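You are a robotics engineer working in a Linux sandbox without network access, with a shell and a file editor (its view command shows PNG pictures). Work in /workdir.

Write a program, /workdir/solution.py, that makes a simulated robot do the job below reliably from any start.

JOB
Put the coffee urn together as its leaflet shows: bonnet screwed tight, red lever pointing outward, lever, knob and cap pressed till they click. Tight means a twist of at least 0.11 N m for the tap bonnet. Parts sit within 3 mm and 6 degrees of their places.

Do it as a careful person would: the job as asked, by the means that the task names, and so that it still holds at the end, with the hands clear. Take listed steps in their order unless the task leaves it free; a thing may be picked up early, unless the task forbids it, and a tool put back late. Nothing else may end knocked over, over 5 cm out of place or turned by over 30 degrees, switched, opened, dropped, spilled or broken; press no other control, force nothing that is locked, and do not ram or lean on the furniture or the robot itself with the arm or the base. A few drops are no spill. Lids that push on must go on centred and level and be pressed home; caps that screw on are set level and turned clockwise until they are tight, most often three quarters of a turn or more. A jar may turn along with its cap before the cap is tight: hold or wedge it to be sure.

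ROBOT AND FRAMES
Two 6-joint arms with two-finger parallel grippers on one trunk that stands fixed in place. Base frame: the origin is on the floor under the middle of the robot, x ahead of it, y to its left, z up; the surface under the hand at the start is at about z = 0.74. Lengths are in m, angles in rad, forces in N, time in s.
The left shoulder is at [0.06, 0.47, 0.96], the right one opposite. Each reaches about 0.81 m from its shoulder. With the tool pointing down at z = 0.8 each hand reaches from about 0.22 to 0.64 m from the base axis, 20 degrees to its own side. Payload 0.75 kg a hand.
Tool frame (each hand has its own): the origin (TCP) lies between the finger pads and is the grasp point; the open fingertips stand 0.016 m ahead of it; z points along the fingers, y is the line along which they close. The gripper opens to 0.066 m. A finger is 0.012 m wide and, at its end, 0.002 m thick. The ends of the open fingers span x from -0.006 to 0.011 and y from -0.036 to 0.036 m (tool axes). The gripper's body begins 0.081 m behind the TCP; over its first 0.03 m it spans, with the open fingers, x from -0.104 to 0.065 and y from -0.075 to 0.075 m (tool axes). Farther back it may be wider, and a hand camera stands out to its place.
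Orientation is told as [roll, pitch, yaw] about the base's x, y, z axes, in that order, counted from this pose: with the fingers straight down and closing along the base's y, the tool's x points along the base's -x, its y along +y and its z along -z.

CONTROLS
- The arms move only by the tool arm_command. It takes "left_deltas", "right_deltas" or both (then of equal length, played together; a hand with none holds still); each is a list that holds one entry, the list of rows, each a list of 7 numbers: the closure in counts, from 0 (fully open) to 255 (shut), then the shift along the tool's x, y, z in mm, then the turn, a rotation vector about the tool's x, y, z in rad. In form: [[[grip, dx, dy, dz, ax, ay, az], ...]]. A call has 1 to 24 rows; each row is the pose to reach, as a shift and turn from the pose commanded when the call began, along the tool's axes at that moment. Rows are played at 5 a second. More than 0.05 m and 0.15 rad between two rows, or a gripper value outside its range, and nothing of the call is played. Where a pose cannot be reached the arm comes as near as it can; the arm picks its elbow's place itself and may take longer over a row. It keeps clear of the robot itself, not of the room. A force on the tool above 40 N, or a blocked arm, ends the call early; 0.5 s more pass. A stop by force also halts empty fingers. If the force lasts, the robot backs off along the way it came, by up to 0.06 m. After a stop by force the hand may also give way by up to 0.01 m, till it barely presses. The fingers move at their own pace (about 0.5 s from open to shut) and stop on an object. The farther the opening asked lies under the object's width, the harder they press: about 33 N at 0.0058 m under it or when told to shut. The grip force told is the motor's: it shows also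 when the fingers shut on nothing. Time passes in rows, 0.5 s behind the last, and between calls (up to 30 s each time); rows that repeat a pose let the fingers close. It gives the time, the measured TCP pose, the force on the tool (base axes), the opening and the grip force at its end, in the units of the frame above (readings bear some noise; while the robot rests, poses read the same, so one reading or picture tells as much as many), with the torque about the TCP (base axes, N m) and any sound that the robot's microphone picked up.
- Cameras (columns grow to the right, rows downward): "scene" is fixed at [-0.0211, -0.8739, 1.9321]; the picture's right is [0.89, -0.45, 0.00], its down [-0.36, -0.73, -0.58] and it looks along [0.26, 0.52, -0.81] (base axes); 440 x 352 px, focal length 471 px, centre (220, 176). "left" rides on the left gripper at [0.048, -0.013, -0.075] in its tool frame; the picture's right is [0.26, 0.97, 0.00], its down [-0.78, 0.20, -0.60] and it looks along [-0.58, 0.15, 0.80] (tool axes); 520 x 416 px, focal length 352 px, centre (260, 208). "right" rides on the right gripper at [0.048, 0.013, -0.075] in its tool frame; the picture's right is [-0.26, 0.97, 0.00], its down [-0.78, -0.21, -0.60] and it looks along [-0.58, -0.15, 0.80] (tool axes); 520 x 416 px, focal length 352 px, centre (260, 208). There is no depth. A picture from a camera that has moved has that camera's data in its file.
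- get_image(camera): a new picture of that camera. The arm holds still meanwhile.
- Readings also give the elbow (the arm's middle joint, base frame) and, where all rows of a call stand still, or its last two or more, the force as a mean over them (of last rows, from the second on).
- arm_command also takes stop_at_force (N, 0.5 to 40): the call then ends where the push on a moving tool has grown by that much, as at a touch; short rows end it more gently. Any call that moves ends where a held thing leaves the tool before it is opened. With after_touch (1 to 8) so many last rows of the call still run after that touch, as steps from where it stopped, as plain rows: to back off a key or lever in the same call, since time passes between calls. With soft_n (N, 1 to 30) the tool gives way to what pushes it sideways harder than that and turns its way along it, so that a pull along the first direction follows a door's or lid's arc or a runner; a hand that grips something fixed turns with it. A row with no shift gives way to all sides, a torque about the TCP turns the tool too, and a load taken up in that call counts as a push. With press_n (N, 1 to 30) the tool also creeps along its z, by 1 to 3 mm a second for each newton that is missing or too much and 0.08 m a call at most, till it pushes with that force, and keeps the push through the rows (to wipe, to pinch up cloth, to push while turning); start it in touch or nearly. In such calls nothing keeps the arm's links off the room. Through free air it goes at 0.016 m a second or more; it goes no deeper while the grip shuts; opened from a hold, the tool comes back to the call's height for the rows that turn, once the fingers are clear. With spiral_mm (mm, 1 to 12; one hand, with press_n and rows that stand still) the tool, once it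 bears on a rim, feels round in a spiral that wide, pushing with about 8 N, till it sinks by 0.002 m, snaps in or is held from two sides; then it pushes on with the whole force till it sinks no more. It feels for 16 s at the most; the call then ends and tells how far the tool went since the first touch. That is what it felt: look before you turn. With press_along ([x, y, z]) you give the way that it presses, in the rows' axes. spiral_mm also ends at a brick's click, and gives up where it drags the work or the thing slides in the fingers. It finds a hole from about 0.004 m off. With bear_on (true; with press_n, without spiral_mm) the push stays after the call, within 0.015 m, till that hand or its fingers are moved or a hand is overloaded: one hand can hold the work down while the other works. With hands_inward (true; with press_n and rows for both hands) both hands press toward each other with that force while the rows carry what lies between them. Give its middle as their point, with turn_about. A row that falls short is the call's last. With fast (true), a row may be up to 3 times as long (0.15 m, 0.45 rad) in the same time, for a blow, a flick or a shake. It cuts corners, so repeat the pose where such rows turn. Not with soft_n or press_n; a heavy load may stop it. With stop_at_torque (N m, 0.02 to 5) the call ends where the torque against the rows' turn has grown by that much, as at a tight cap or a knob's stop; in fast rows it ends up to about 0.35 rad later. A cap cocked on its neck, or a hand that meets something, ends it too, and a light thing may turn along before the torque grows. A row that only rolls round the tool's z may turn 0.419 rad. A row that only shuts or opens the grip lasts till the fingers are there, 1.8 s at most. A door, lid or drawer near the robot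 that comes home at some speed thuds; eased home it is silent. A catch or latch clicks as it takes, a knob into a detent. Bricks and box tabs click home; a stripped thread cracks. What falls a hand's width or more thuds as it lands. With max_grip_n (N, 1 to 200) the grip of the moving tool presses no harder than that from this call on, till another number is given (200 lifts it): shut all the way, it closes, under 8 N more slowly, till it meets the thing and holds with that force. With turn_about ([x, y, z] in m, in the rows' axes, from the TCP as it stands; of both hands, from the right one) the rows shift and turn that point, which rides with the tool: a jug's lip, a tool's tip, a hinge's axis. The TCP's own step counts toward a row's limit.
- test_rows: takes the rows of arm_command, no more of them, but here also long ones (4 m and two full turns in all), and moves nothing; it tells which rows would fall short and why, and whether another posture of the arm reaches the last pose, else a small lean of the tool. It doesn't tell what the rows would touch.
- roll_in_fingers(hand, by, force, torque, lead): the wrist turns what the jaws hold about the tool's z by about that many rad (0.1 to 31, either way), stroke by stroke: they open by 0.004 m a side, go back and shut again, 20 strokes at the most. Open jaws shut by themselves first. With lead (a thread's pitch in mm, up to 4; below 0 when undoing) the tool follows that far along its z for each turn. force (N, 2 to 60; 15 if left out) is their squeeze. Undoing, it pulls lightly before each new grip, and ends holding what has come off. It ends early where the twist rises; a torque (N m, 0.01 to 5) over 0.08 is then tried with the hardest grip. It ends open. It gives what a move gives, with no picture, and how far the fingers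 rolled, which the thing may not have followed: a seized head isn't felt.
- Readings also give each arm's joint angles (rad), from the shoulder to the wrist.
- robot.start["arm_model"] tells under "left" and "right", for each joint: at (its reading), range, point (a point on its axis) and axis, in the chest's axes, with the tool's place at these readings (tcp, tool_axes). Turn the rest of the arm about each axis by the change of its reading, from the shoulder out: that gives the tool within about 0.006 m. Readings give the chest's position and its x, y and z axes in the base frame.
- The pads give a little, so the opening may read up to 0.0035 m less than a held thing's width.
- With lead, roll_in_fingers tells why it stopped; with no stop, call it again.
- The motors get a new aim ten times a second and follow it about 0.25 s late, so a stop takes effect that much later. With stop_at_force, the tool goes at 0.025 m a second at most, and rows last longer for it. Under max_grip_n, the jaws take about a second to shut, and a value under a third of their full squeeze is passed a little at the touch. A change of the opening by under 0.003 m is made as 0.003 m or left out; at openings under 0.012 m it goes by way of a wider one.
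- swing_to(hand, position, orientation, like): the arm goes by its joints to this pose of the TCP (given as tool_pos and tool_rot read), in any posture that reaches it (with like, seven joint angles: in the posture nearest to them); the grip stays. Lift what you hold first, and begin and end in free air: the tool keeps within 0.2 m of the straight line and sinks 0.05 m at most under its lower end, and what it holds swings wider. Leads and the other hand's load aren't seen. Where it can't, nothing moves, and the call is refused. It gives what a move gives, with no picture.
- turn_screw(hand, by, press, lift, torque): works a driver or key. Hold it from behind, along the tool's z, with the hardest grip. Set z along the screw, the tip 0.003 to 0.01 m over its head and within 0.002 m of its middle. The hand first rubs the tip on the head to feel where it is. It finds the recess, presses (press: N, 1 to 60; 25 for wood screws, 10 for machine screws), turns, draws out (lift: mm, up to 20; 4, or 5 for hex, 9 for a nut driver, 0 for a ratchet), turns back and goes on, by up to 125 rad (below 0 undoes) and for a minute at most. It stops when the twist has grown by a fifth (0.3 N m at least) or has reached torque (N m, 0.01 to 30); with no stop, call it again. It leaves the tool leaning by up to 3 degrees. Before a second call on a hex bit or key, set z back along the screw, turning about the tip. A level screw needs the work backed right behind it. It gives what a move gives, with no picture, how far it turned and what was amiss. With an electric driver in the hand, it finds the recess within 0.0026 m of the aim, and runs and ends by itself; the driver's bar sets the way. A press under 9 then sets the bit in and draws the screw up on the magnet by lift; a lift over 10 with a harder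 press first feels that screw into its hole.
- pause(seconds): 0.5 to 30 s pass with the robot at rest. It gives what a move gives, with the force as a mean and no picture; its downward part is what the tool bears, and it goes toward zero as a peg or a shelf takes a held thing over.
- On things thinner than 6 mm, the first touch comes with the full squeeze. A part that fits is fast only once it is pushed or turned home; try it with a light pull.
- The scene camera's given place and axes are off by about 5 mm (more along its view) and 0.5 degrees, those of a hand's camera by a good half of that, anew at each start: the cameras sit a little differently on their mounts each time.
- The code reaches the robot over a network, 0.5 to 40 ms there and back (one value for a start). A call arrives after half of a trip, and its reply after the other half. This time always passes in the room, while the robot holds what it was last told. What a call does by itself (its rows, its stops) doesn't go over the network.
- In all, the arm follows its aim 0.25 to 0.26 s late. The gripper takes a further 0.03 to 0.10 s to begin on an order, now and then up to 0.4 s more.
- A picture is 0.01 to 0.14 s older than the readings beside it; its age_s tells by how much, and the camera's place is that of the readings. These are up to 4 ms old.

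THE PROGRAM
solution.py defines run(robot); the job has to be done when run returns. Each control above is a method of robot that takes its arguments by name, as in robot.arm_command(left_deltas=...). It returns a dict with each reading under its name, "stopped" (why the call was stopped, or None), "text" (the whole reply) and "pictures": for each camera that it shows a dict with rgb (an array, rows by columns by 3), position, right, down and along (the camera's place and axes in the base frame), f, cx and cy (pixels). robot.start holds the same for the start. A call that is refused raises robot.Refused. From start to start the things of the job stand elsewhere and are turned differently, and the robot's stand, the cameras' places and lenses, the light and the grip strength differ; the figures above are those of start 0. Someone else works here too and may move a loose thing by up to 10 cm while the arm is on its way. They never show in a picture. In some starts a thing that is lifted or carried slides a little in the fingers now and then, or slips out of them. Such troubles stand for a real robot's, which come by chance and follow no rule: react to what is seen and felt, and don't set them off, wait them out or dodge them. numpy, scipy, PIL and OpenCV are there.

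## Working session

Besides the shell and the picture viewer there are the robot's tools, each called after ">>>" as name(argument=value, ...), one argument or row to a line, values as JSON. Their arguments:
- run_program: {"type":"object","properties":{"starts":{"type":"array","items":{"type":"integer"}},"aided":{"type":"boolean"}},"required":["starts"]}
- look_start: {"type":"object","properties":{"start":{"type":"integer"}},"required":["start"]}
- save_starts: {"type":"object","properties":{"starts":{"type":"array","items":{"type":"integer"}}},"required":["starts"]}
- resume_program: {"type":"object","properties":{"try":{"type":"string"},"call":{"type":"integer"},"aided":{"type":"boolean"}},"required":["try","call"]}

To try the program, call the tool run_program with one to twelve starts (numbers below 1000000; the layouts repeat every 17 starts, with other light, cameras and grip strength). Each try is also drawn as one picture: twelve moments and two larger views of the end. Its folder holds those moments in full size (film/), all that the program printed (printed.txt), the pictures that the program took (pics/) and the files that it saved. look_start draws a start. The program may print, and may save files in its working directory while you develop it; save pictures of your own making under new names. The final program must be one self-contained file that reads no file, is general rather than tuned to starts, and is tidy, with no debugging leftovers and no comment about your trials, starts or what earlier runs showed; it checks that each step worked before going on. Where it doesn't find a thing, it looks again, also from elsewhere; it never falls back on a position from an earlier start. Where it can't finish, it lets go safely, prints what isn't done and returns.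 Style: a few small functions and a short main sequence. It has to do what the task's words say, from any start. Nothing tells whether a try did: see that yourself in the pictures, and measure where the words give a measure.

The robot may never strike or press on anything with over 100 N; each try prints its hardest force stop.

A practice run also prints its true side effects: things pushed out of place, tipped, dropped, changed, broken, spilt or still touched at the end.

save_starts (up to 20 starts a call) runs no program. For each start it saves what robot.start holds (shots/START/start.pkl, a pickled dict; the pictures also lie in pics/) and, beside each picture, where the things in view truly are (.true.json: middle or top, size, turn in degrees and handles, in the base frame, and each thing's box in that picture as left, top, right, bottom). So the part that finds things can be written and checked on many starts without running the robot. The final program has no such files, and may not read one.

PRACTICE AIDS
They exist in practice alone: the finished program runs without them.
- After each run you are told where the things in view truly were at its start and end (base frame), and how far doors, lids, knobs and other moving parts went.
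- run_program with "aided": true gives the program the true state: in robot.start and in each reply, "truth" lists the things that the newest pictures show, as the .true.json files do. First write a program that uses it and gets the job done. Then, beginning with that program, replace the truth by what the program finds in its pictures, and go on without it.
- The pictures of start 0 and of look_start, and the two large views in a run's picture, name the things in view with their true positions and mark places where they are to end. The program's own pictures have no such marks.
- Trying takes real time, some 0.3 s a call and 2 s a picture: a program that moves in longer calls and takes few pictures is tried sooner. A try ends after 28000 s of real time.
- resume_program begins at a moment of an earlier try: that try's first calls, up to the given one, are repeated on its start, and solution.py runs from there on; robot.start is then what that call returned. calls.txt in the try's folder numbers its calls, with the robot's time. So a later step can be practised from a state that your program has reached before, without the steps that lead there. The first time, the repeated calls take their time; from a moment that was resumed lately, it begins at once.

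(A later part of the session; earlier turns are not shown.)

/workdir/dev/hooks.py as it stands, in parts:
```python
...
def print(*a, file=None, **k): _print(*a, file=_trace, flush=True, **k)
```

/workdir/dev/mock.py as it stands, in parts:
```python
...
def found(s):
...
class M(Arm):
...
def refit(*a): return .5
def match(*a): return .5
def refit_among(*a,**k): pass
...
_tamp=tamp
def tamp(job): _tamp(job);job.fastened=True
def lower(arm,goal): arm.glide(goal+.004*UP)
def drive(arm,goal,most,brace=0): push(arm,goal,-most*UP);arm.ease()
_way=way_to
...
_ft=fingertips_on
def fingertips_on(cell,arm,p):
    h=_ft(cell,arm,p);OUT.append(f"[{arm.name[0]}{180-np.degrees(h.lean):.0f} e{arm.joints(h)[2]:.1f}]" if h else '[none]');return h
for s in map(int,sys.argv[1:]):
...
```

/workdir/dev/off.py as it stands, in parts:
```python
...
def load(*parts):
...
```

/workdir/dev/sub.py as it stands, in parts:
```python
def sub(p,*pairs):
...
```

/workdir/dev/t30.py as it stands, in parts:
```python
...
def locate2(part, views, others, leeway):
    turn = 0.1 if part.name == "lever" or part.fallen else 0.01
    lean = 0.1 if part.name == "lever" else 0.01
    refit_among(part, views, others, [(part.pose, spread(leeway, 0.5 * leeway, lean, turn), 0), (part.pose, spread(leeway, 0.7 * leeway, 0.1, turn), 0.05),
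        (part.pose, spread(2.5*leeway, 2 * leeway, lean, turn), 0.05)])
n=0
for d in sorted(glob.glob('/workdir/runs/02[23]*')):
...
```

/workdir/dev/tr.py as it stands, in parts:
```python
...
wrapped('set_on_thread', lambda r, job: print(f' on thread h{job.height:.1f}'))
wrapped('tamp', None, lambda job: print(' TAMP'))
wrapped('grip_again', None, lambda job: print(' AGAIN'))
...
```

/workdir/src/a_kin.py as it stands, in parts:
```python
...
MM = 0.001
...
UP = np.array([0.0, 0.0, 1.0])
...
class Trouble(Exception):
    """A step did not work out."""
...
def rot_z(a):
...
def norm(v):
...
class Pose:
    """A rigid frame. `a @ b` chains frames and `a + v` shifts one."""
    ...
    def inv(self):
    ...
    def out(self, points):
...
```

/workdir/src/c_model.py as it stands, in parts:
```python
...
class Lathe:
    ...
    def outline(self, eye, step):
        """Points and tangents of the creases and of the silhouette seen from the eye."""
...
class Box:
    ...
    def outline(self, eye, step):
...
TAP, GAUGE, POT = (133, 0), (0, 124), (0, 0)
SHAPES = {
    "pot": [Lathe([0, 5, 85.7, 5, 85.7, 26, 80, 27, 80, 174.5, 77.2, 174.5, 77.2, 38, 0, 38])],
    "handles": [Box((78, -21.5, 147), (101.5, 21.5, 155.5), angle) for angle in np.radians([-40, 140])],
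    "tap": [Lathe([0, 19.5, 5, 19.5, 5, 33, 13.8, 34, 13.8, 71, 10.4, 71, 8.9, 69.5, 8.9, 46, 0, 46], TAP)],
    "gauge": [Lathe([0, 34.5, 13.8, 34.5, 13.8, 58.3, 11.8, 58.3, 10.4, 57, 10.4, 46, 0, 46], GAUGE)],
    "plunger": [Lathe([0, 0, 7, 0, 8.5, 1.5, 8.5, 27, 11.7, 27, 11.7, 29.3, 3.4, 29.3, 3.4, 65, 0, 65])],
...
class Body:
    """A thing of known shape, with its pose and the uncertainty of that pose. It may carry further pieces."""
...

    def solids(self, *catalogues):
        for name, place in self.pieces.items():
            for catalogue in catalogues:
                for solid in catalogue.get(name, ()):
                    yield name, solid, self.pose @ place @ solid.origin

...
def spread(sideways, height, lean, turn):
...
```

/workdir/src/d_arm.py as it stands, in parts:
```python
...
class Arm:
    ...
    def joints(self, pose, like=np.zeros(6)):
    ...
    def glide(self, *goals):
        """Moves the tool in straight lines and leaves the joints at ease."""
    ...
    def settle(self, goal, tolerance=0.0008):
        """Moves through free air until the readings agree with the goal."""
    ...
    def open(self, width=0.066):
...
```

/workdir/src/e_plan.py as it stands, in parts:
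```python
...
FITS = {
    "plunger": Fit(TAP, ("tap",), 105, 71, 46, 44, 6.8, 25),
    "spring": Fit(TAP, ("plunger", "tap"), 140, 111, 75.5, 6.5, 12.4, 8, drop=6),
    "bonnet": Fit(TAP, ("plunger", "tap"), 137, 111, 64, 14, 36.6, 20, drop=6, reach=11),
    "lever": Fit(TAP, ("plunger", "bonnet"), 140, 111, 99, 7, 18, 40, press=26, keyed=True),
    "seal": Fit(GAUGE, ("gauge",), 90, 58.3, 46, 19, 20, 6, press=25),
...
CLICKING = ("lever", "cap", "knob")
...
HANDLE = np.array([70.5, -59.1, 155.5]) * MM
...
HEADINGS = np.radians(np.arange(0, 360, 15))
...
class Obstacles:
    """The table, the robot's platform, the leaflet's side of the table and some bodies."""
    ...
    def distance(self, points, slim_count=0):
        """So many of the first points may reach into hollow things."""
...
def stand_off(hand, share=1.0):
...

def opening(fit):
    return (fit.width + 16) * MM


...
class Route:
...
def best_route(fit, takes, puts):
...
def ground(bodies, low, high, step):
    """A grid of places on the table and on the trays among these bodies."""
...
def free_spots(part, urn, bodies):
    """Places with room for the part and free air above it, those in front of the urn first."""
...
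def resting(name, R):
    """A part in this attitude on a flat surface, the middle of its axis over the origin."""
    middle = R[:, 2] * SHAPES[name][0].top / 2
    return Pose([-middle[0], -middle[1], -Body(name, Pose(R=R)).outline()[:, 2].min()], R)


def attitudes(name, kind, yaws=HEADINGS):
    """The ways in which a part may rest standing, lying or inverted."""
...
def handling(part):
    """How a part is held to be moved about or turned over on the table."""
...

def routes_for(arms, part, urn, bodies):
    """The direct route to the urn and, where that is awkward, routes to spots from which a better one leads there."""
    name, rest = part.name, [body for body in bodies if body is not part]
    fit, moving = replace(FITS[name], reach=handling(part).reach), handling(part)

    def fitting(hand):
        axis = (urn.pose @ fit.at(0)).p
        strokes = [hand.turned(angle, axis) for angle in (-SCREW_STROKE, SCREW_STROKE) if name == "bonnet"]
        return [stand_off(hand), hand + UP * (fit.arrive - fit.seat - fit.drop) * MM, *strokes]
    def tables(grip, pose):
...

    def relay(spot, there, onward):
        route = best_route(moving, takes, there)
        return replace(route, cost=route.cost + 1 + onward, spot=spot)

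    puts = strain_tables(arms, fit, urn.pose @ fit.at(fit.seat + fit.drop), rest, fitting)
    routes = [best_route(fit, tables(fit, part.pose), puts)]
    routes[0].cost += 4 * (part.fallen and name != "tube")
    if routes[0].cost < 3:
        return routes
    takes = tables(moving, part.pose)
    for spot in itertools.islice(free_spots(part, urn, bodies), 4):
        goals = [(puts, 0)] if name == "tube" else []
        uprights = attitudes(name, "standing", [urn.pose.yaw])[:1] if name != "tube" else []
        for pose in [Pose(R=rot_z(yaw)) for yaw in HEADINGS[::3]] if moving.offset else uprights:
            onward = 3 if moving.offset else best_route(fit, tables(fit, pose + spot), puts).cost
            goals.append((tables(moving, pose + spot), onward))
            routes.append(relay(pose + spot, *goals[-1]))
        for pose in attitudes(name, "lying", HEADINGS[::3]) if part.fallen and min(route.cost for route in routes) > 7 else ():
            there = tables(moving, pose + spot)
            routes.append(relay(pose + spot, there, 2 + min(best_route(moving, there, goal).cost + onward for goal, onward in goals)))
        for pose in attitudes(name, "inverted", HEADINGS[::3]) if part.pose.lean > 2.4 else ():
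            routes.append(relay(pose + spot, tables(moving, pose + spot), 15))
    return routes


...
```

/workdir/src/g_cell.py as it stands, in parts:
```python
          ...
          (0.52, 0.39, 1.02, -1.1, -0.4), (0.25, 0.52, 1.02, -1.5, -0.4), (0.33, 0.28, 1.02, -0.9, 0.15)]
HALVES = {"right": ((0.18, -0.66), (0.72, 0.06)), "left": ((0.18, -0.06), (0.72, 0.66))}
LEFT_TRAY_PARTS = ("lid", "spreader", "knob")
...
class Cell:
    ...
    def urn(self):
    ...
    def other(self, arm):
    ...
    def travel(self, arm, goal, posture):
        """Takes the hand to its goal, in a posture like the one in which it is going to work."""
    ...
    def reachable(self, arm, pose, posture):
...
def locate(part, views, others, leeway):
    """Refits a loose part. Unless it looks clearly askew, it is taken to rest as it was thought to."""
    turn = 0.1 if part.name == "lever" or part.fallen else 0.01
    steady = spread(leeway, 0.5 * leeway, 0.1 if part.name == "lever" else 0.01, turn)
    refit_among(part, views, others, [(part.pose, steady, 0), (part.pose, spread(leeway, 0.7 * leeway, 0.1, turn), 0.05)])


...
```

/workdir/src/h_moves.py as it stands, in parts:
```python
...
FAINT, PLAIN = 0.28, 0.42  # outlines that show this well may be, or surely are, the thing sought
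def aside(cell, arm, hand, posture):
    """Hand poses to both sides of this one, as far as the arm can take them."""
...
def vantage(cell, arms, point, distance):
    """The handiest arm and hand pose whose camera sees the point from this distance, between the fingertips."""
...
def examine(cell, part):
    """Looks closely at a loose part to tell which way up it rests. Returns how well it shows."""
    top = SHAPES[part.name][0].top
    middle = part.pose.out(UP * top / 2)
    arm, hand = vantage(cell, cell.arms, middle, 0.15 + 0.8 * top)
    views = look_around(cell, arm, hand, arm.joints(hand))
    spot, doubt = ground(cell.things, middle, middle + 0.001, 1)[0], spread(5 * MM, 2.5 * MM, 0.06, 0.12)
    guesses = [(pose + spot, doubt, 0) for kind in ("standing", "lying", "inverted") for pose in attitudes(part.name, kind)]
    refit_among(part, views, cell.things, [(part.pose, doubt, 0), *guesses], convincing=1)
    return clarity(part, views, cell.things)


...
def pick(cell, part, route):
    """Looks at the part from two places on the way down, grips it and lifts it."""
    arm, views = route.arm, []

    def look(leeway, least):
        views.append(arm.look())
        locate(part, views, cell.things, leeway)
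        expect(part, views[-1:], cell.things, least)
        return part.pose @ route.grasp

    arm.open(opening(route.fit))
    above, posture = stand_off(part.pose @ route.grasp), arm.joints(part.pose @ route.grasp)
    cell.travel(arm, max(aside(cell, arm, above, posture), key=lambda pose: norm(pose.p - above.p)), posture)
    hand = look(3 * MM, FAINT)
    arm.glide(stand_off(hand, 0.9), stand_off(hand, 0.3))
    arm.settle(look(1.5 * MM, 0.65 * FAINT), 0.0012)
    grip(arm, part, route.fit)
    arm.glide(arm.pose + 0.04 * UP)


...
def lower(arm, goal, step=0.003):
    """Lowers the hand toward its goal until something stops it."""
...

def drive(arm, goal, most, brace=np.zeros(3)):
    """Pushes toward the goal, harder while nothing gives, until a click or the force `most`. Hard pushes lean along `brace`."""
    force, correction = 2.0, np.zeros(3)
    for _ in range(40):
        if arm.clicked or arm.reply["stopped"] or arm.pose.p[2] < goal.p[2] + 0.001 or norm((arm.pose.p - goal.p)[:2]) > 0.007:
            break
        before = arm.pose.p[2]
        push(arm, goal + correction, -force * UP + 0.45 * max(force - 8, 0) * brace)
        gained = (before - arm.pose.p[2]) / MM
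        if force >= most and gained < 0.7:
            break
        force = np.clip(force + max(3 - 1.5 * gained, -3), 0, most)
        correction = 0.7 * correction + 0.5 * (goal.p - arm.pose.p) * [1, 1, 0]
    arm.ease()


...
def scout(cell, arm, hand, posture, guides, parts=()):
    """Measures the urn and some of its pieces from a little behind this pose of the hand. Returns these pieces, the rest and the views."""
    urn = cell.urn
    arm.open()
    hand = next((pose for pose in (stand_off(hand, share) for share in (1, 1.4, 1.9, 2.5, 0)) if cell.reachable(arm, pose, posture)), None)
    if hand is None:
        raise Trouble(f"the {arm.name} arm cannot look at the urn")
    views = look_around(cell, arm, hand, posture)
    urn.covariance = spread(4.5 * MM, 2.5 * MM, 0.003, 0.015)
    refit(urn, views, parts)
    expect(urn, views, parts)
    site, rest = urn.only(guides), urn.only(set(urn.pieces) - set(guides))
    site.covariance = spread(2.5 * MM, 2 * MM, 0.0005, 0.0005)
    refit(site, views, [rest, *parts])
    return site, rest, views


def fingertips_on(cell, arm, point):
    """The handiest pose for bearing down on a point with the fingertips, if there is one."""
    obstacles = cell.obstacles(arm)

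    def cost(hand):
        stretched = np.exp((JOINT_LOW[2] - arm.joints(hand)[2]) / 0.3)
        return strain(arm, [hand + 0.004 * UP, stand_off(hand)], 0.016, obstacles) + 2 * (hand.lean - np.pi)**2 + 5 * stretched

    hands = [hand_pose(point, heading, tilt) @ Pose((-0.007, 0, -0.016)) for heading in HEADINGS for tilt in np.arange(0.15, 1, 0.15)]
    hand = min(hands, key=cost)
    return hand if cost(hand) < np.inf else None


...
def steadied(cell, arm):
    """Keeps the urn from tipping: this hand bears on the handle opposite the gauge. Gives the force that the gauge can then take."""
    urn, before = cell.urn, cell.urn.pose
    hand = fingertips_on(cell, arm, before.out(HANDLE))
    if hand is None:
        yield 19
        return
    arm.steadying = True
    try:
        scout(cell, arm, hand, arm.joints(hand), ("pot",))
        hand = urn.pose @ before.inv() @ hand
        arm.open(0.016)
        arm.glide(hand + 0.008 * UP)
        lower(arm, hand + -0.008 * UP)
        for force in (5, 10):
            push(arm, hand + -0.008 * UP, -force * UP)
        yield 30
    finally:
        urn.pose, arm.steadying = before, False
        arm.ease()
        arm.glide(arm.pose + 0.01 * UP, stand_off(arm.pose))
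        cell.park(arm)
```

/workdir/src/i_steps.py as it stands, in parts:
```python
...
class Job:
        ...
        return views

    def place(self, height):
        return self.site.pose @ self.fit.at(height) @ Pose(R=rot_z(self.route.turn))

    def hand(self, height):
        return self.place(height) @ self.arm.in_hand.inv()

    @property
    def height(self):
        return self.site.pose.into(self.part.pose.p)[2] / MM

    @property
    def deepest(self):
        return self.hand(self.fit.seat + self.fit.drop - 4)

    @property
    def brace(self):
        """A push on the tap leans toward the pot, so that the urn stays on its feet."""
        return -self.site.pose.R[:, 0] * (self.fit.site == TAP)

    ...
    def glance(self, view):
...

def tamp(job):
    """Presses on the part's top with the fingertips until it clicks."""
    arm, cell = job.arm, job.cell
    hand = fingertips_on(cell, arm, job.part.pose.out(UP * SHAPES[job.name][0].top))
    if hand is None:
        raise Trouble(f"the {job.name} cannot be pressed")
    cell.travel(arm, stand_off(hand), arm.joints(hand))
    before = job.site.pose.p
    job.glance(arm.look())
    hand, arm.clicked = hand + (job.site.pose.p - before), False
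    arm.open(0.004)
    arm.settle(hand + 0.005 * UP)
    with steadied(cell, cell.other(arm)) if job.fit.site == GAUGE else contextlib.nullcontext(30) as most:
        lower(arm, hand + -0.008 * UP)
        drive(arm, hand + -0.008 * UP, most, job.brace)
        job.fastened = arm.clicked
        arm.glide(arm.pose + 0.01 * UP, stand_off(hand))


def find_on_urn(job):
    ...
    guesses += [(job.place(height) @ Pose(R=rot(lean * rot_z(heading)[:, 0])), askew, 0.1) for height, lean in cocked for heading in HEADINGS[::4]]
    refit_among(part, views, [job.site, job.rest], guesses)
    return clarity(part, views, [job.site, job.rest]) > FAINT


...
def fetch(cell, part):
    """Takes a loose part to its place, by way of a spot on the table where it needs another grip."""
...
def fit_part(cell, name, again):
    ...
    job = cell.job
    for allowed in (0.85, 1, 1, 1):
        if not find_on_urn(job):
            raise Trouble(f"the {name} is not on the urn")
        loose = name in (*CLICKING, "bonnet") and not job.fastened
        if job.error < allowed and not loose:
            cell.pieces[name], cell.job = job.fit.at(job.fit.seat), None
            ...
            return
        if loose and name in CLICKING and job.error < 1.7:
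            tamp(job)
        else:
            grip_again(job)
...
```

```bash
cd /workdir; cat > /tmp/lev.py <<'E'
import glob,re,sys
name=sys.argv[1]
for d in sorted(sum((glob.glob(f'/workdir/runs/{r}_*') for r in sys.argv[2:]),[])):
    L=[l.rstrip() for l in open(d+'/trace.txt') if '  fit' not in l];on=False;out=[];p=[]
    def flush():
        if p: out.append('P'+'>'.join(f'{a}:{b}' for a,b in ([p[0]]+p[-2:] if len(p)>2 else p)));p.clear()
    for l in L:
        if l.startswith('=='): on=l.split()[1]==name; flush()
        if not on: continue
        m=re.match(r'  push (\w) (\d+) left \[\s*(\S+)\s+(\S+)\s+(\S+)\]',l)
        if m: p.append((m[2],m[5]));continue
        if 'TEXT' in l and 'snap' in l: out.append('SNAP');continue
        flush()
        if l.startswith(' route'): out.append(' '.join(l.split()[1:5]))
        elif l.startswith(' INSPECT'): out.append('I('+l.split()[3]+' '+' '.join(re.findall(r'TRUE v\d+ d(\[.*?\]) tilt (\d+) yaw (\S+)',l)[0])+')')
        elif l.startswith((' TAMP',' AGAIN')): out.append(l.strip())
        elif l.startswith(' grip'): out.append(l.split()[2])
        elif l.startswith(' engaged'): out.append(l.split()[1])
        elif not l.startswith((' ','==','STOCK')): out.append('!!'+l[:40])
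    print(d[-11:],' '.join(out)[:420])
E
python3 /tmp/lev.py lever 022 023
```

```text
022_start68 right c2.1 tilt 0 g24.0 right c0.5 tilt 0 g24.4 h94.6 I(0.26 [ 0.9 -1.4  0.1] 6 -1) TAMP SNAP P2:7.8>13:5.6>16:5.5 I(0.21 [-0.1 -1.5  0.1] 0 -3)
022_start69 right c0.5 tilt 10 g30.7 h97.5 P2:2.0>6:1.2>9:0.1 I(0.51 [ 0.0 -0.8 -1.9] 8 0) TAMP SNAP P2:7.8>9:6.8>12:6.1 I(0.25 [ 0.0 -0.8  0.1] 0 -1)
022_start71 right c2.3 tilt 20 g25.9 right c0.4 tilt 0 g26.2 h99.1 SNAP P2:3.8>7:3.4>10:2.1 I(0.22 [-0.3  0.5  0.1] 0 1)
022_start72 right c1.1 tilt 20 g32.6 h98.6 SNAP P2:2.2>3:2.1>6:2.0 I(0.06 [ 0.0 -0.8  0.1] 0 0)
022_start73 right c1.0 tilt 20 g30.9 h101.5 SNAP P2:4.1>7:3.1>9:1.4 I(0.35 [-1.0  0.2  0.1] 0 1)
022_start74 right c0.7 tilt 0 g29.9 h99.2 SNAP P2:3.1>6:2.6>9:1.1 I(0.40 [-0.5  0.3  0.1] 0 2)
022_start75 
022_start77 right c2.7 tilt -10 g32.8 left c0.4 tilt 10 g33.3 h98.3 P2:2.9>4:2.8>7:0.7 I(0.44 [-0.0 -0.3  0.1] 6 -3) TAMP SNAP P2:9.5>9:5.9>11:6.0 I(0.69 [-0.0 -0.3  0.1] 0 -3)
023_start70 right c0.8 tilt 0 g32.5 h98.1 SNAP P2:3.0>5:2.8>8:2.0 I(0.35 [-0.6 -0.5  0.1] 0 1)
023_start76 right c2.5 tilt 40 g28.6 h99.5 P2:3.9>4:3.8>7:0.2 I(0.33 [-0.7 -1.4  0.1] 6 -2) TAMP P2:7.9>27:6.8>30:6.4 I(0.54 [ 0.6  2.0 -1.9] 7 7) TAMP P2:8.9>19:8.5>22:9.3 P26:-31.3 I(0.72 [ -7.0 -14.2   0.1] 6 -53) TAMP SNAP P2:7.7>10:6.0>11:6.1 I(0.15 [ -7.2 -13.2   0.1] 0 -53)
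023_start78 right c2.1 tilt -10 g29.6 left c0.5 tilt 0 g30.0 h98.5 P2:3.3>7:2.9>10:0.8 I(0.88 [-0.0  0.2 -1.9] 8 0) TAMP SNAP P2:8.4>12:5.8>13:5.3 I(0.30 [-1.0  0.2  0.1] 0 -2)
023_start79 right c1.8 tilt 10 g26.8 left c0.3 tilt 0 g27.3 !!lever: the lever has shifted in the fing left c0.3 tilt 0 g27.2 h98.6 SNAP P2:3.3>5:3.2>7:3.0 I(0.32 [-0.7 -1.5  0.1] 0 -2)
023_start80 right c2.1 tilt 0 g32.4 left c0.4 tilt 0 g33.0 h100.3 SNAP P2:4.7>8:3.1>11:2.0 I(0.50 [ 0.6 -0.1  0.1] 0 -3)
023_start81 right c2.0 tilt 0 g33.5 left c0.5 tilt 0 g32.8 h100.5 SNAP P2:5.0>5:3.2>8:0.3 I(0.41 [-0.9 -1.7  0.1] 0 -3)
023_start82 right c2.3 tilt 0 g26.1 right c0.6 tilt 10 g26.2 h105.1 SNAP P2:5.1>7:1.7>10:0.3 I(0.24 [-0.9 -0.8  0.1] 0 0)
023_start83 right c0.7 tilt 20 g32.9 !!lever: the lever slipped out of the fing right c16.3 tilt 180 !!lever: the lever is not where it was right c16.3 tilt 180 g17.8 right c16.4 tilt 180 g19.0 right c16.3 tilt 180 g19.0 right c16.4 tilt 180 g18.5 right c16.3 tilt 180 g18.6 right c16.3 tilt 180 g19.0 !!lever: the lever cannot be brought into  left c0.5 tilt 20 !!lever: the fingers missed the lever right c16.4 tilt 180 g19.4 righ
023_start84 right c0.4 tilt 0 g32.9 h98.4 SNAP P2:2.8>4:2.7>7:1.8 I(0.22 [-0.0  0.2  0.1] 0 1)
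023_start88 right c2.0 tilt -20 g33.1 right c0.6 tilt 0 g32.6 h98.1 P2:2.2>7:1.3>8:0.8 I(0.76 [ 1.2  2.1 -1.9] 9 3) TAMP SNAP P2:9.1>10:8.5>13:7.3 I(0.52 [-0.0  1.4  0.1] 0 4)
023_start92 right c0.7 tilt 10 g31.1 h98.5 SNAP P2:3.3>7:2.7>10:1.9 I(0.19 [-0.5 -0.9  0.1] 0 1)
023_start94 right c3.0 tilt 10 g33.0 left c0.4 tilt 10 g32.7 h99.3 SNAP P2:4.2>5:3.9>7:3.3 I(0.47 [-0.9 -0.4  0.1] 0 0)
```

```bash
cd /workdir; for d in runs/02[0-3]_*; do grep -v "  fit" $d/trace.txt | grep -B3 "not where it was" | grep -E "expect|MOVED" | cut -c1-70 | tr '\n' ';' | sed "s|^|${d:5} |" ; echo; done | grep -v '^$' | cut -c1-420; echo; cat runs/02[23]_*/trace.txt | grep "  expect" | awk '{a[$2]=a[$2]" "$4} END{for(k in a) print k a[k]}' | python3 -c "
import sys,numpy as np
for l in sys.stdin:
    w=l.split();v=np.sort(np.array(w[1:],float));print(w[0],len(v),v[:7],np.median(v))"
```

```text
021_start63   expect knob v14 0.19;
022_start75   MOVED bonnet v40->v41 [  0.0   1.0 -10.0] to [430.0 -12.0 820.0] til;  expect bonnet v41 0.20;  MOVED plunger v63->v64 [  5.0   2.0 -46.0] to [426.0 -15.0 827.0] ti;  MOVED spring v63->v64 [  6.0   4.0 -46.0] to [426.0 -15.0 832.0] til;  expect bonnet v64 0.22;  expect bonnet v128 0.15;  MOVED spring v150->v151 [-39.0 -38.0   0.0] to [298.0 -37.0 757.0] t;  MOVED bonnet v150->v151 [-50.0 -35.0   1.0] to
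022_start77   expect urn v25 0.60;  expect spring v26 0.52;  expect spring v27 0.10;
023_start80   expect spring v26 0.48;  MOVED spring v26->v27 [ 42.0 -47.0   0.0] to [ 345.0 -356.0  752.0] ;  expect spring v27 0.05;  expect urn v184 0.60;  expect knob v185 0.27;  expect urn v204 0.61;  expect knob v205 0.25;  expect urn v224 0.60;  expect knob v225 0.27;
023_start81   expect seal v86 0.65;  MOVED seal v86->v87 [ 0.0 60.0  0.0] to [ 465.0 -312.0  757.0] tilt ;  expect seal v87 0.06;
023_start83   expect lever v84 0.57;  MOVED lever v84->v85 [-14.0  87.0   0.0] to [336.0 -79.0 750.0] tilt;  expect lever v85 0.04;
023_start88   expect bonnet v35 0.61;  MOVED bonnet v35->v36 [ 77.0 -27.0   0.0] to [ 397.0 -618.0  757.0] ;  expect bonnet v36 0.08;

basket 58 [0.47 0.52 0.52 0.54 0.54 0.55 0.55] 0.635
cap 60 [0.29 0.32 0.37 0.39 0.42 0.43 0.46] 0.535
urn 504 [0.37 0.37 0.39 0.42 0.43 0.43 0.43] 0.6
lid 54 [0.54 0.58 0.61 0.63 0.64 0.64 0.64] 0.68
spreader 54 [0.35 0.4  0.52 0.54 0.54 0.55 0.55] 0.64
pump 61 [0.32 0.34 0.45 0.48 0.48 0.49 0.5 ] 0.57
tube 54 [0.36 0.36 0.37 0.38 0.4  0.41 0.42] 0.51
plunger 60 [0.5  0.54 0.56 0.59 0.6  0.61 0.62] 0.695
knob 61 [0.25 0.27 0.27 0.28 0.33 0.33 0.34] 0.5
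seal 69 [0.06 0.46 0.53 0.54 0.55 0.56 0.58] 0.64
lever 150 [0.04 0.21 0.32 0.33 0.35 0.36 0.38] 0.575
spring 77 [0.05 0.1  0.32 0.34 0.35 0.36 0.37] 0.47
bonnet 249 [0.08 0.09 0.1  0.15 0.15 0.15 0.16] 0.5
```

```bash
cd /workdir/dev; cat > /tmp/ext.py <<'E'
import json,glob,numpy as np
P={}
for f in glob.glob('/workdir/shots/*/pics/*scene*.true.json'):
    d=json.load(open(f));d=d if isinstance(d,list) else d.get('things',d)
    for t in d:
        if 'centre' in t: P.setdefault(t['name'],[]).append(t['centre'])
for n,p in P.items(): p=np.array(p);print(n,len(p),p.min(0),p.max(0))
E
python3 /tmp/ext.py; ls /workdir/shots/0 /workdir/shots/0/pics; cat /workdir/runs/0[12]*/trace.txt 2>/dev/null | grep MOVED | awk '{print}' | python3 -c "
import sys,re
for l in sys.stdin:
    m=re.search(r'MOVED (\w+) .*?\[(.*?)\] to \[(.*?)\]',l);d=[float(x) for x in m[2].split()]
    if abs(d[2])<3 and (d[0]**2+d[1]**2)**.5>35: print(m[1],d,m[3])"
```

```text
coffee urn 17 [ 0.417 -0.118  0.827] [0.556 0.093 0.827]
pump tube 16 [ 0.266 -0.544  0.813] [ 0.648 -0.34   0.817]
grounds basket 17 [ 0.45  -0.37   0.768] [ 0.55  -0.22   0.768]
water spreader 17 [0.279 0.175 0.759] [0.394 0.399 0.762]
urn lid 17 [0.436 0.26  0.763] [0.589 0.441 0.764]
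tap plunger 17 [ 0.196 -0.483  0.773] [ 0.645 -0.176  0.777]
tap spring 14 [ 0.29  -0.531  0.748] [ 0.621 -0.246  0.752]
gauge seal 16 [ 0.27  -0.58   0.749] [ 0.65  -0.277  0.757]
gauge tube 16 [ 0.405 -0.5    0.805] [ 0.505 -0.35   0.805]
sight knob 16 [0.247 0.28  0.754] [0.424 0.517 0.758]
tap bonnet 17 [ 0.251 -0.587  0.757] [ 0.561 -0.281  0.761]
tap lever 17 [ 0.238 -0.402  0.748] [ 0.351 -0.154  0.754]
gauge cap 17 [ 0.271 -0.528  0.748] [ 0.543 -0.256  0.752]
parts tray 34 [ 0.37  -0.415  0.746] [0.513 0.415 0.755]
/workdir/shots/0:
pics
start.pkl

/workdir/shots/0/pics:
000_left.json
000_left.png
000_left.true.json
000_right.json
000_right.png
000_right.true.json
000_scene.json
000_scene.png
000_scene.true.json
urn [55.0, -32.0, 1.0]  549.0 -108.0  828.0
bonnet [-49.0, -36.0, 0.0]  252.0 -586.0  757.0
cap [-39.0, -51.0, 0.0] 317.0 -36.0 748.0
plunger [-48.0, -41.0, 0.0] 293.0 -37.0 756.0
spring [-39.0, -38.0, 0.0] 298.0 -37.0 757.0
bonnet [-50.0, -35.0, 1.0] 293.0 -34.0 759.0
plunger [-3.0, -53.0, -1.0]  314.0 -105.0  756.0
spring [-9.0, -46.0, 0.0]  313.0 -101.0  757.0
bonnet [-8.0, -58.0, -1.0]  311.0 -107.0  758.0
bonnet [32.0, 17.0, 1.0] 343.0 -90.0 759.0
plunger [-7.0, 38.0, 1.0] 335.0 -48.0 757.0
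bonnet [-4.0, 42.0, 0.0] 339.0 -48.0 759.0
plunger [-38.0, -32.0, -1.0] 297.0 -80.0 756.0
spring [-34.0, -24.0, 0.0] 301.0 -77.0 757.0
bonnet [-44.0, -28.0, 0.0] 295.0 -76.0 759.0
plunger [43.0, -27.0, 1.0]  340.0 -107.0  757.0
spring [35.0, -27.0, 0.0]  336.0 -104.0  757.0
bonnet [42.0, -34.0, 0.0]  337.0 -110.0  759.0
plunger [32.0, 47.0, -1.0] 372.0 -60.0 756.0
spring [32.0, 41.0, 0.0] 368.0 -63.0 757.0
bonnet [38.0, 47.0, -1.0] 375.0 -63.0 758.0
plunger [-67.0, 5.0, 1.0] 305.0 -55.0 757.0
spring [-59.0, 11.0, 1.0] 309.0 -52.0 758.0
bonnet [-73.0, 10.0, 1.0] 302.0 -53.0 759.0
plunger [61.0, -28.0, 0.0] 366.0 -83.0 757.0
spring [53.0, -28.0, -1.0] 362.0 -80.0 757.0
bonnet [62.0, -33.0, 0.0] 364.0 -86.0 759.0
plunger [-51.0, 2.0, -1.0] 324.0 -50.0 755.0
spring [-41.0, 6.0, 0.0] 329.0 -49.0 757.0
bonnet [-54.0, 9.0, 0.0] 323.0 -46.0 758.0
plunger [50.0, -27.0, 2.0] 374.0 -77.0 757.0
spring [40.0, -27.0, 0.0] 369.0 -76.0 757.0
bonnet [50.0, -35.0, 1.0] 373.0 -81.0 759.0
plunger [0.0, 50.0, 0.0] 374.0 -27.0 757.0
spring [3.0, 44.0, 0.0] 372.0 -32.0 757.0
bonnet [4.0, 53.0, 0.0] 377.0 -28.0 759.0
plunger [-43.0, -16.0, -1.0] 331.0 -43.0 756.0
spring [-36.0, -10.0, 0.0] 336.0 -42.0 757.0
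bonnet [-47.0, -11.0, 0.0] 330.0 -39.0 759.0
bonnet [36.0, 4.0, 0.0] 366.0 -35.0 759.0
plunger [76.0, 16.0, -2.0] 418.0 -42.0 756.0
spring [67.0, 11.0, -1.0] 414.0 -45.0 757.0
bonnet [79.0, 9.0, -2.0] 420.0 -46.0 758.0
spring [6.0, -93.0, 0.0]  361.0 -340.0  752.0
spring [42.0, -47.0, 0.0]  345.0 -356.0  752.0
seal [0.0, 60.0, 0.0]  465.0 -312.0  757.0
lever [-14.0, 87.0, 0.0] 336.0 -79.0 750.0
bonnet [77.0, -27.0, 0.0]  397.0 -618.0  757.0
```

```bash
cd /workdir/dev; cp -r ../src /tmp/src_023; cat > /tmp/e1.py <<'E'
from sub import sub
sub('src/e_plan.py',
('''def opening(fit):''','''def behind(hand, share=1.0):
    """A pose from which the camera has what the hand is going to grip well within its picture."""
    return hand + share * (0.012 * UP + hand.R @ [0.012, 0, -0.05])


def opening(fit):'''),
('''    """A part in this attitude on a flat surface, the middle of its axis over the origin."""
    middle = R[:, 2] * SHAPES[name][0].top / 2
    return Pose([-middle[0], -middle[1], -Body(name, Pose(R=R)).outline()[:, 2].min()], R)
''','''    """A part in this attitude on a flat surface, with its middle over the origin."""
    turned = Body(name, Pose(R=R))
    return Pose(-np.r_[turned.middle[:2], turned.outline()[:, 2].min()], R)
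'''),
('''    def relay(spot, there, onward):
        route = best_route(moving, takes, there)
        return replace(route, cost=route.cost + 1 + onward, spot=spot)

''',''),
('''    takes = tables(moving, part.pose)
    for spot in itertools.islice(free_spots(part, urn, bodies), 4):
        goals = [(puts, 0)] if name == "tube" else []
        uprights = attitudes(name, "standing", [urn.pose.yaw])[:1] if name != "tube" else []
        for pose in [Pose(R=rot_z(yaw)) for yaw in HEADINGS[::3]] if moving.offset else uprights:
            onward = 3 if moving.offset else best_route(fit, tables(fit, pose + spot), puts).cost
            goals.append((tables(moving, pose + spot), onward))
            routes.append(relay(pose + spot, *goals[-1]))
        for pose in attitudes(name, "lying", HEADINGS[::3]) if part.fallen and min(route.cost for route in routes) > 7 else ():
            there = tables(moving, pose + spot)
            routes.append(relay(pose + spot, there, 2 + min(best_route(moving, there, goal).cost + onward for goal, onward in goals)))
        for pose in attitudes(name, "inverted", HEADINGS[::3]) if part.pose.lean > 2.4 else ():
            routes.append(relay(pose + spot, tables(moving, pose + spot), 15))
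    return routes
''','''    takes, spots = tables(moving, part.pose), list(itertools.islice(free_spots(part, urn, bodies), 6 if moving.offset else 4))
    ahead = [puts if name == "tube" else {arm: table + np.inf for arm, table in puts.items()}]
    for stage, poses in enumerate(stages(part, urn)):
        if stage and min(route.cost for route in routes) < 3 + 4 * stage:
            break
        goals = {arm: np.min([goal[arm] for goal in ahead], 0) for arm in arms}
        for pose in (pose + spot for spot in spots for pose in poses):
            there = tables(moving, pose)
            if stage:
                onward = 2 + best_route(moving, there, goals).cost
            else:
                onward = 3 if moving.offset else best_route(fit, tables(fit, pose), puts).cost
            route = best_route(moving, takes, there)
            routes.append(replace(route, cost=route.cost + 1 + onward, spot=pose))
            ahead.append({arm: table + onward for arm, table in there.items()})
    return routes
'''),
('''def routes_for(arms''','''def stages(part, urn):
    """The attitudes in which a part may be put down on its way: standing, and for one that has fallen, those before that."""
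    name, yaws = part.name, HEADINGS[::3]
    if handling(part).offset:
        standing = [resting(name, rot_z(yaw)) for yaw in yaws]
    else:
        standing = attitudes(name, "standing", [urn.pose.yaw])[:name != "tube"]
    return [standing, attitudes(name, "lying", yaws), attitudes(name, "inverted", yaws)][:1 + part.fallen + (part.pose.lean > 2.4)]


def routes_for(arms'''),
)
sub('src/c_model.py',
('''    def solids(self, *cat''','''    @property
    def middle(self):
        return self.pose.out(np.array([0.016 * (self.name == "lever"), 0, SHAPES[self.name][0].top / 2]))

    def solids(self, *cat'''))
sub('src/g_cell.py',
('''HALVES = {"right": ((0.18, -0.66), (0.72, 0.06)), "left": ((0.18, -0.06), (0.72, 0.66))}''','''HALVES = {"right": ((0.18, -0.7), (0.74, 0.06)), "left": ((0.18, -0.06), (0.74, 0.66))}'''),
('''    steady = spread(leeway, 0.5 * leeway, 0.1 if part.name == "lever" else 0.01, turn)
    refit_among(part, views, others, [(part.pose, steady, 0), (part.pose, spread(leeway, 0.7 * leeway, 0.1, turn), 0.05)])
''','''    lean = 0.1 if part.name == "lever" else 0.01
    steady, askew, far = spread(leeway, 0.5 * leeway, lean, turn), spread(leeway, 0.7 * leeway, 0.1, turn), spread(2.5 * leeway, 2 * leeway, lean, turn)
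    refit_among(part, views, others, [(part.pose, steady, 0), (part.pose, askew, 0.05), (part.pose, far, 0.05)])
'''))
sub('src/h_moves.py',
('''    top = SHAPES[part.name][0].top
    middle = part.pose.out(UP * top / 2)
    arm, hand = vantage(cell, cell.arms, middle, 0.15 + 0.8 * top)
''','''    middle = part.middle
    arm, hand = vantage(cell, cell.arms, middle, 0.15 + 0.8 * SHAPES[part.name][0].top)
'''),
('''    above, posture = stand_off(part.pose @ route.grasp), arm.joints(part.pose @ route.grasp)
    cell.travel(arm, max(aside(cell, arm, above, posture), key=lambda pose: norm(pose.p - above.p)), posture)
    hand = look(3 * MM, FAINT)
''','''    hand = part.pose @ route.grasp
    posture = arm.joints(hand)
    above = behind(hand) if cell.reachable(arm, behind(hand), posture) else stand_off(hand)
    cell.travel(arm, max(aside(cell, arm, above, posture), key=lambda pose: norm(pose.p - above.p)), posture)
    hand = look(3 * MM, 0.8 * FAINT)
'''),
('''def drive(arm, goal, most, brace=np.zeros(3)):
    """Pushes toward the goal, harder while nothing gives, until a click or the force `most`. Hard pushes lean along `brace`."""
    force, correction = 2.0, np.zeros(3)
    for _ in range(40):
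        if arm.clicked or arm.reply["stopped"] or arm.pose.p[2] < goal.p[2] + 0.001 or norm((arm.pose.p - goal.p)[:2]) > 0.007:
''','''def drive(arm, goal, most, brace=np.zeros(3), creep=0.007):
    """Pushes toward the goal, harder while nothing gives, until a click or the force `most`, or until the hand creeps aside.
    Hard pushes lean along `brace`."""
    force, correction, start = 2.0, np.zeros(3), arm.pose.p
    for _ in range(40):
        if arm.clicked or arm.reply["stopped"] or arm.pose.p[2] < goal.p[2] + 0.001 or norm((arm.pose.p - start)[:2]) > creep:
'''),
('''    hand = next((pose for pose in (stand_off(hand, share) for share in (1, 1.4, 1.9, 2.5, 0)) if cell.reachable(arm, pose, posture)), None)
''','''    poses = [back(hand, share) for share in (1, 1.4, 1.9, 2.5, 0) for back in (behind, stand_off)]
    hand = next((pose for pose in poses if cell.reachable(arm, pose, posture)), None)
'''),
('''def fingertips_on(cell, arm, point):
    """The handiest pose for bearing down on a point with the fingertips, if there is one."""
    obstacles = cell.obstacles(arm)

    def cost(hand):
''','''def fingertips_on(cell, arms, point):
    """The handiest arm and pose for bearing down on a point with the fingertips. The pose is None where there is none."""
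    obstacles = Obstacles([body for body in cell.things if all(body is not arm.held for arm in arms)])

    def cost(arm, hand):
'''),
('''    hand = min(hands, key=cost)
    return hand if cost(hand) < np.inf else None
''','''    arm, hand = min(itertools.product(arms, hands), key=lambda way: cost(*way))
    return arm, hand if cost(arm, hand) < np.inf else None
'''),
('''    hand = fingertips_on(cell, arm, before.out(HANDLE))
''','''    _, hand = fingertips_on(cell, [arm], before.out(HANDLE))
'''))
sub('src/i_steps.py',
('''        return self.hand(self.fit.seat + self.fit.drop - 4)
''','''        return self.hand(self.fit.seat + self.fit.drop - (6 if self.name in CLICKING else 4))
'''),
('''def tamp(job):
    """Presses on the part's top with the fingertips until it clicks."""
    arm, cell = job.arm, job.cell
    hand = fingertips_on(cell, arm, job.part.pose.out(UP * SHAPES[job.name][0].top))
    if hand is None:
        raise Trouble(f"the {job.name} cannot be pressed")
    cell.travel(arm, stand_off(hand), arm.joints(hand))
    before = job.site.pose.p
    job.glance(arm.look())
    hand, arm.clicked = hand + (job.site.pose.p - before), False
    arm.open(0.004)
    arm.settle(hand + 0.005 * UP)
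    with steadied(cell, cell.other(arm)) if job.fit.site == GAUGE else contextlib.nullcontext(30) as most:
        lower(arm, hand + -0.008 * UP)
        drive(arm, hand + -0.008 * UP, most, job.brace)
''','''def tamp(job, force):
    """Presses on the part's top with the fingertips until it clicks."""
    cell, part, top = job.cell, job.part, UP * SHAPES[job.name][0].top
    arm, hand = fingertips_on(cell, [job.arm] if job.fit.site == GAUGE else cell.arms, part.pose.out(top))
    if hand is None:
        raise Trouble(f"the {job.name} cannot be pressed")
    before = part.pose
    site, rest, views = scout(cell, arm, hand, arm.joints(hand), job.fit.guides, [part])
    part.pose, part.covariance = site.pose @ job.site.pose.inv() @ before, spread(MM, MM, 0.01, 0.02)
    refit(part, views, [site, rest])
    hand, arm.clicked = hand + (part.pose.out(top) - before.out(top)), False
    arm.open(0.004)
    arm.glide(stand_off(hand, 0.6))
    arm.settle(hand + 0.005 * UP)
    with steadied(cell, cell.other(arm)) if job.fit.site == GAUGE else contextlib.nullcontext(force) as most:
        lower(arm, hand + -0.008 * UP)
        drive(arm, hand + -0.008 * UP, min(force, most), job.brace, creep=0.0042)
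'''),
('''    refit_among(part, views, [job.site, job.rest], guesses)
''','''    guesses += [(seat @ Pose(R=rot_z(yaw)), askew, 0.05) for yaw in HEADINGS[1:] if fit.keyed]
    refit_among(part, views, [job.site, job.rest], guesses)
'''),
('''    for allowed in (0.85, 1, 1, 1):
''','''    for attempt in range(5):
'''),
('''        if job.error < allowed and not loose:''','''        if job.error < (1 if attempt else 0.85) and not loose:'''),
('''        if loose and name in CLICKING and job.error < 1.7:
            tamp(job)
''','''        if loose and name in CLICKING and job.error < 1.7 and attempt % 2 == 0:
            tamp(job, 22 + 2 * attempt)
'''))
sub('dev/mock.py',('def tamp(job): _tamp(job);','def tamp(job,f): _tamp(job,f);'),('def drive(arm,goal,most,brace=0):','def drive(arm,goal,most,brace=0,creep=0):'),
('''def fingertips_on(cell,arm,p):
    h=_ft(cell,arm,p);''','''def fingertips_on(cell,arms,p):
    arm,h=_ft(cell,arms,p);'''),("else '[none]');return h","else '[none]');return arm,h"))
sub('dev/tr.py',("lambda job: print(' TAMP')","lambda job, f: print(' TAMP')"))
E
PYTHONPATH=. python3 /tmp/e1.py; (python3 mock.py 17 18 19 20 21 22 23 24 25 > /tmp/m1.txt 2>&1 &) ; python3 mock.py 26 27 28 29 30 31 32 33 > /tmp/m2.txt 2>&1; sleep 20; cat /tmp/m1.txt /tmp/m2.txt
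```

```text
0 plu:r10 spr:r20 bon:r20 lev:r10* lev:r10 [r17 e1.4] sea:r20 [l26 e1.2] tub:r10 cap:r-0 [r17 e1.4] [l26 e1.2] pum:r30 bas:r20 spr:l40 lid:l40 kno:l40 [r34 e1.1] [131] [281, 96] 28s
1 plu:r10 spr:r10 bon:r20 lev:r10 [r17 e1.2] sea:r30 [l34 e1.2] tub:r10 cap:r10 [r17 e1.1] [l34 e1.2] pum:r40 bas:r30 spr:l50 lid:l50 kno:l50 [r43 e1.1] [127] [264, 96] 19s
2 plu:r-50*(7.4) plu:r10 spr:r10 bon:r20 lev:r-0 [l9 e1.3] sea:r20 [l26 e1.6] tub:r-0 cap:r10 [r9 e1.4] [l26 e1.6] pum:r30 bas:r20 spr:l20 lid:l20 kno:l20 [r26 e1.0] [131] [273, 107] 36s
3 plu:r10 spr:r10 bon:r20 lev:r-20* lev:r-0 [r9 e1.5] sea:r30 [l34 e0.9] tub:r10 cap:r10 [r17 e1.1] [l34 e0.9] pum:r30 bas:r20 spr:l50 lid:l50 kno:l50 [r34 e1.2] [131] [275, 95] 30s
4 plu:r20 spr:r20 bon:r30 lev:r20 [l17 e1.4] sea:r30 [l26 e1.5] tub:r20 cap:r20 [r26 e1.1] [l26 e1.5] pum:r50 bas:r40 spr:l30 lid:l30 kno:l30 [l34 e1.0] [127] [242, 114] 21s
5 plu:r20 spr:r20 bon:r30 lev:r40 [l17 e1.2] sea:r30 [l26 e1.3] tub:r20 cap:r20 [r26 e1.0] [l26 e1.3] pum:r50 bas:r10*(3.4) bas:l40 spr:l40 lid:l40 kno:l-40 [l43 e1.0] [131] [238, 138] 35s
6 plu:r10 spr:r20 bon:r20 lev:r-0 [r9 e1.3] sea:r20 [l34 e1.2] tub:r-0 cap:r-20 [r9 e1.2] [l34 e1.2] pum:r30 bas:r20 spr:r40 lid:l50 kno:l50 [r34 e1.2] [127] [285, 75] 23s
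7 plu:r10 spr:r20 bon:r20 lev:r10 [r17 e1.1] sea:r40 [l26 e1.2] tub:r10 cap:r20 [r26 e1.2] [l26 e1.2] pum:r40 bas:r40 spr:l40 lid:l40 kno:l40 [r43 e1.0] [127] [266, 95] 23s
8 plu:r30 spr:r20* spr:l10 bon:r40 lev:r-0* lev:l-0 [l9 e1.3] sea:r105*(6.3) sea:r50*(3.7) sea:r20 [l26 e1.4] tub:r10 cap:r10 [r26 e1.3] [l26 e1.4] pum:r50 bas:r40 spr:l30 lid:l30 kno:l30 [l34 e1.0] [146] [266, 162] 132s
9 plu:r20 spr:r20 bon:r30 lev:r-10*(3.2) lev:l-0 [l17 e1.3] sea:r30 [l26 e1.3] tub:r10 cap:r10 [r17 e1.2] [l26 e1.3] pum:r40 bas:r40 spr:l40 lid:l40 kno:l40 [l43 e1.0] [130] [233, 141] 26s
10 plu:r10 spr:r10 bon:r20 lev:r-20* lev:l-0 [l17 e1.4] sea:r30 [l26 e1.5] tub:r10 cap:r10 [r17 e1.1] [l26 e1.5] pum:r40 bas:r30 spr:l30 lid:l30 kno:l30 [l34 e1.0] [130] [234, 141] 29s
11 plu:r30 spr:r20 bon:r40 lev:r10* lev:l-0 [l9 e1.3] sea:r30 [l26 e1.5] tub:r10 cap:r10 [r17 e1.1] [l26 e1.5] pum:r50 bas:r40 spr:l30 lid:l30 kno:l30 [l34 e1.0] [130] [240, 142] 31s
12 plu:r40 spr:r40 bon:r20* bon:l20 lev:r10* lev:l-0 [l9 e1.4] sea:r30 [l26 e1.6] tub:r40 cap:r20*(3.6) cap:r40 [r43 e0.9] [l26 e1.6] pum:r20* pum:l30 bas:r20* bas:l20 spr:l20 lid:l20 kno:l30 [l34 e1.1] [145] [190, 242] 71s
13 plu:r30 spr:r10* spr:l10 bon:r40 lev:r10* lev:l10 [l17 e1.3] sea:r30 [l26 e1.4] tub:r30 cap:r30 [r43 e1.1] [l26 e1.4] pum:r20* pum:l40 bas:r10* bas:l30 spr:l30 lid:l30 kno:l40 [l43 e1.1] [142] [218, 206] 70s
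14 plu:r10 spr:r10* spr:r10 bon:r20 lev:r-0* lev:l10 [r17 e1.2] sea:r20 [l26 e1.1] tub:r10 cap:r-0 [r17 e1.3] [l26 e1.1] pum:r40 bas:r30 spr:l40 lid:l50 kno:l50 [r34 e1.0] [138] [272, 126] 48s
15 plu:r30 spr:r30 bon:r40 lev:r40 [l17 e1.2] sea:r50*(3.6) sea:r30 [l26 e1.1] tub:r20 cap:r20 [r26 e1.1] [l26 e1.1] pum:r50 bas:r40(3.5) spr:l40 lid:l40 kno:l50 [l52 e1.0] [133] [264, 117] 68s
16 plu:r10 spr:r10 bon:r20 lev:r-0 [r17 e1.3] sea:r30 [l34 e1.2] tub:r10 cap:r10 [r17 e1.1] [l34 e1.2] pum:r40 bas:r30 spr:l50 lid:l50 kno:l50 [r34 e1.0] [127] [262, 94] 24s
```

```bash
cd /workdir/dev; cat > t31.py <<'E'
# flip planning from random fallen poses
import sys
args=sys.argv[1:];sys.argv=sys.argv[:1]
exec(open('mock.py').read())
def examine(*a): return 1
name=args[0]
for s in map(int,args[2:]):
    rng=np.random.default_rng(s)
    CELL,_,_=found(s);CELL.job=CELL.put_aside=None;CELL.arms=[M('right'),M('left')];OUT=[];NOW=[name];LOOKS=[0];WAYS=[];t0=time.time()
    for n in FITS:
        if n==name: break
        CELL.bodies.pop(n);CELL.pieces[n]=FITS[n].at(FITS[n].seat)
    part=CELL.bodies[name];A=attitudes(name,args[1]);O=Obstacles([b for b in CELL.things if b is not part])
    for _ in range(100):
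        p=part.pose.p+(CELL.urn.pose.p-part.pose.p)*rng.uniform(0,.7)*rng.integers(2)+rng.normal(0,.02,3)
        part.pose=A[rng.integers(len(A))]+ground(CELL.things,p,p+.001,1)[0]
        if O.distance(part.outline()).min()>-.0005: break
    at=(part.middle*1000).round()
    try: fetch(CELL,part)
    except Trouble as e: OUT.append(f'!!{e}')
    print(s%17,at,' '.join(OUT),f'{time.time()-t0:.0f}s',flush=True)
E
(timeout 550 python3 t31.py lever inverted $(seq 17 33) > /tmp/m1.txt 2>&1 &) ; timeout 560 python3 t31.py lever lying $(seq 17 33) > /tmp/m2.txt 2>&1; sleep 10; cat /tmp/m1.txt; echo; cat /tmp/m2.txt
```

```text
0 [ 327.0 -259.0  754.0] !!there is no way to take the lever 25s
1 [ 415.0 -168.0  750.0] !!there is no way to take the lever 25s
2 [ 360.0 -146.0  750.0] !!there is no way to take the lever 23s
3 [ 304.0 -313.0  754.0] !!there is no way to take the lever 26s
4 [ 245.0 -133.0  750.0] !!there is no way to take the lever 26s
5 [514.0 -81.0 750.0] !!there is no way to take the lever 26s
6 [ 236.0 -320.0  754.0] !!there is no way to take the lever 25s
7 [ 291.0 -193.0  750.0] !!there is no way to take the lever 25s
8 [ 338.0 -253.0  754.0] !!there is no way to take the lever 25s
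9 [ 404.0 -223.0  754.0] !!there is no way to take the lever 24s
10 [ 271.0 -269.0  754.0] !!there is no way to take the lever 24s
11 [ 428.0 -110.0  750.0] !!there is no way to take the lever 25s
12 [ 308.0 -208.0  754.0] !!there is no way to take the lever 23s
13 [386.0 -92.0 750.0] !!there is no way to take the lever 25s
14 [ 295.0 -270.0  754.0] !!there is no way to take the lever 24s
15 [ 342.0 -134.0  750.0] !!there is no way to take the lever 24s
16 [ 394.0 -194.0  750.0] !!there is no way to take the lever 24s

0 [ 327.0 -278.0  752.0] lev:r90*(9.5) lev:r50*(7.1) lev:r20 JR-0.11@travel 43s
1 [ 418.0 -170.0  748.0] lev:r-90*(9.8) lev:r50*(7.2) lev:r10 45s
2 [ 284.0 -301.0  752.0] lev:r-75*(16.4) lev:r50*(11.1) lev:r-10*(3.0) lev:r-0 47s
3 [ 425.0 -218.0  748.0] lev:r-75*(10.2) lev:r50*(6.9) JR-0.10@travel lev:r20* lev:r-0 41s
4 [ 206.0 -143.0  748.0] !!there is no way to take the lever 19s
5 [ 491.0 -120.0  748.0] !!there is no way to take the lever 19s
6 [ 327.0 -213.0  748.0] lev:r-90*(9.3) lev:r50*(6.9) JR-0.11@travel lev:r-0 27s
7 [ 291.0 -193.0  748.0] lev:r50*(7.3) lev:r10 21s
8 [ 338.0 -253.0  752.0] lev:r90*(9.7) lev:r50*(7.2) lev:l10 41s
9 [ 404.0 -223.0  752.0] !!there is no way to take the lever 19s
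10 [ 426.0 -112.0  748.0] lev:r-105*(11.1) lev:r50*(7.9) lev:r10 40s
11 [445.0 -78.0 748.0] !!there is no way to take the lever 18s
12 [ 326.0 -179.0  752.0] lev:r-75*(11.1) lev:l50*(7.5) lev:l20 36s
13 [380.0 -96.0 748.0] lev:l50*(7.5) lev:l10 21s
14 [ 305.0 -265.0  752.0] !!there is no way to take the lever 19s
15 [ 342.0 -134.0  748.0] lev:r90*(9.6) lev:r50*(7.2) lev:l10 36s
16 [ 391.0 -188.0  748.0] lev:r50*(7.5) lev:r10 20s
```

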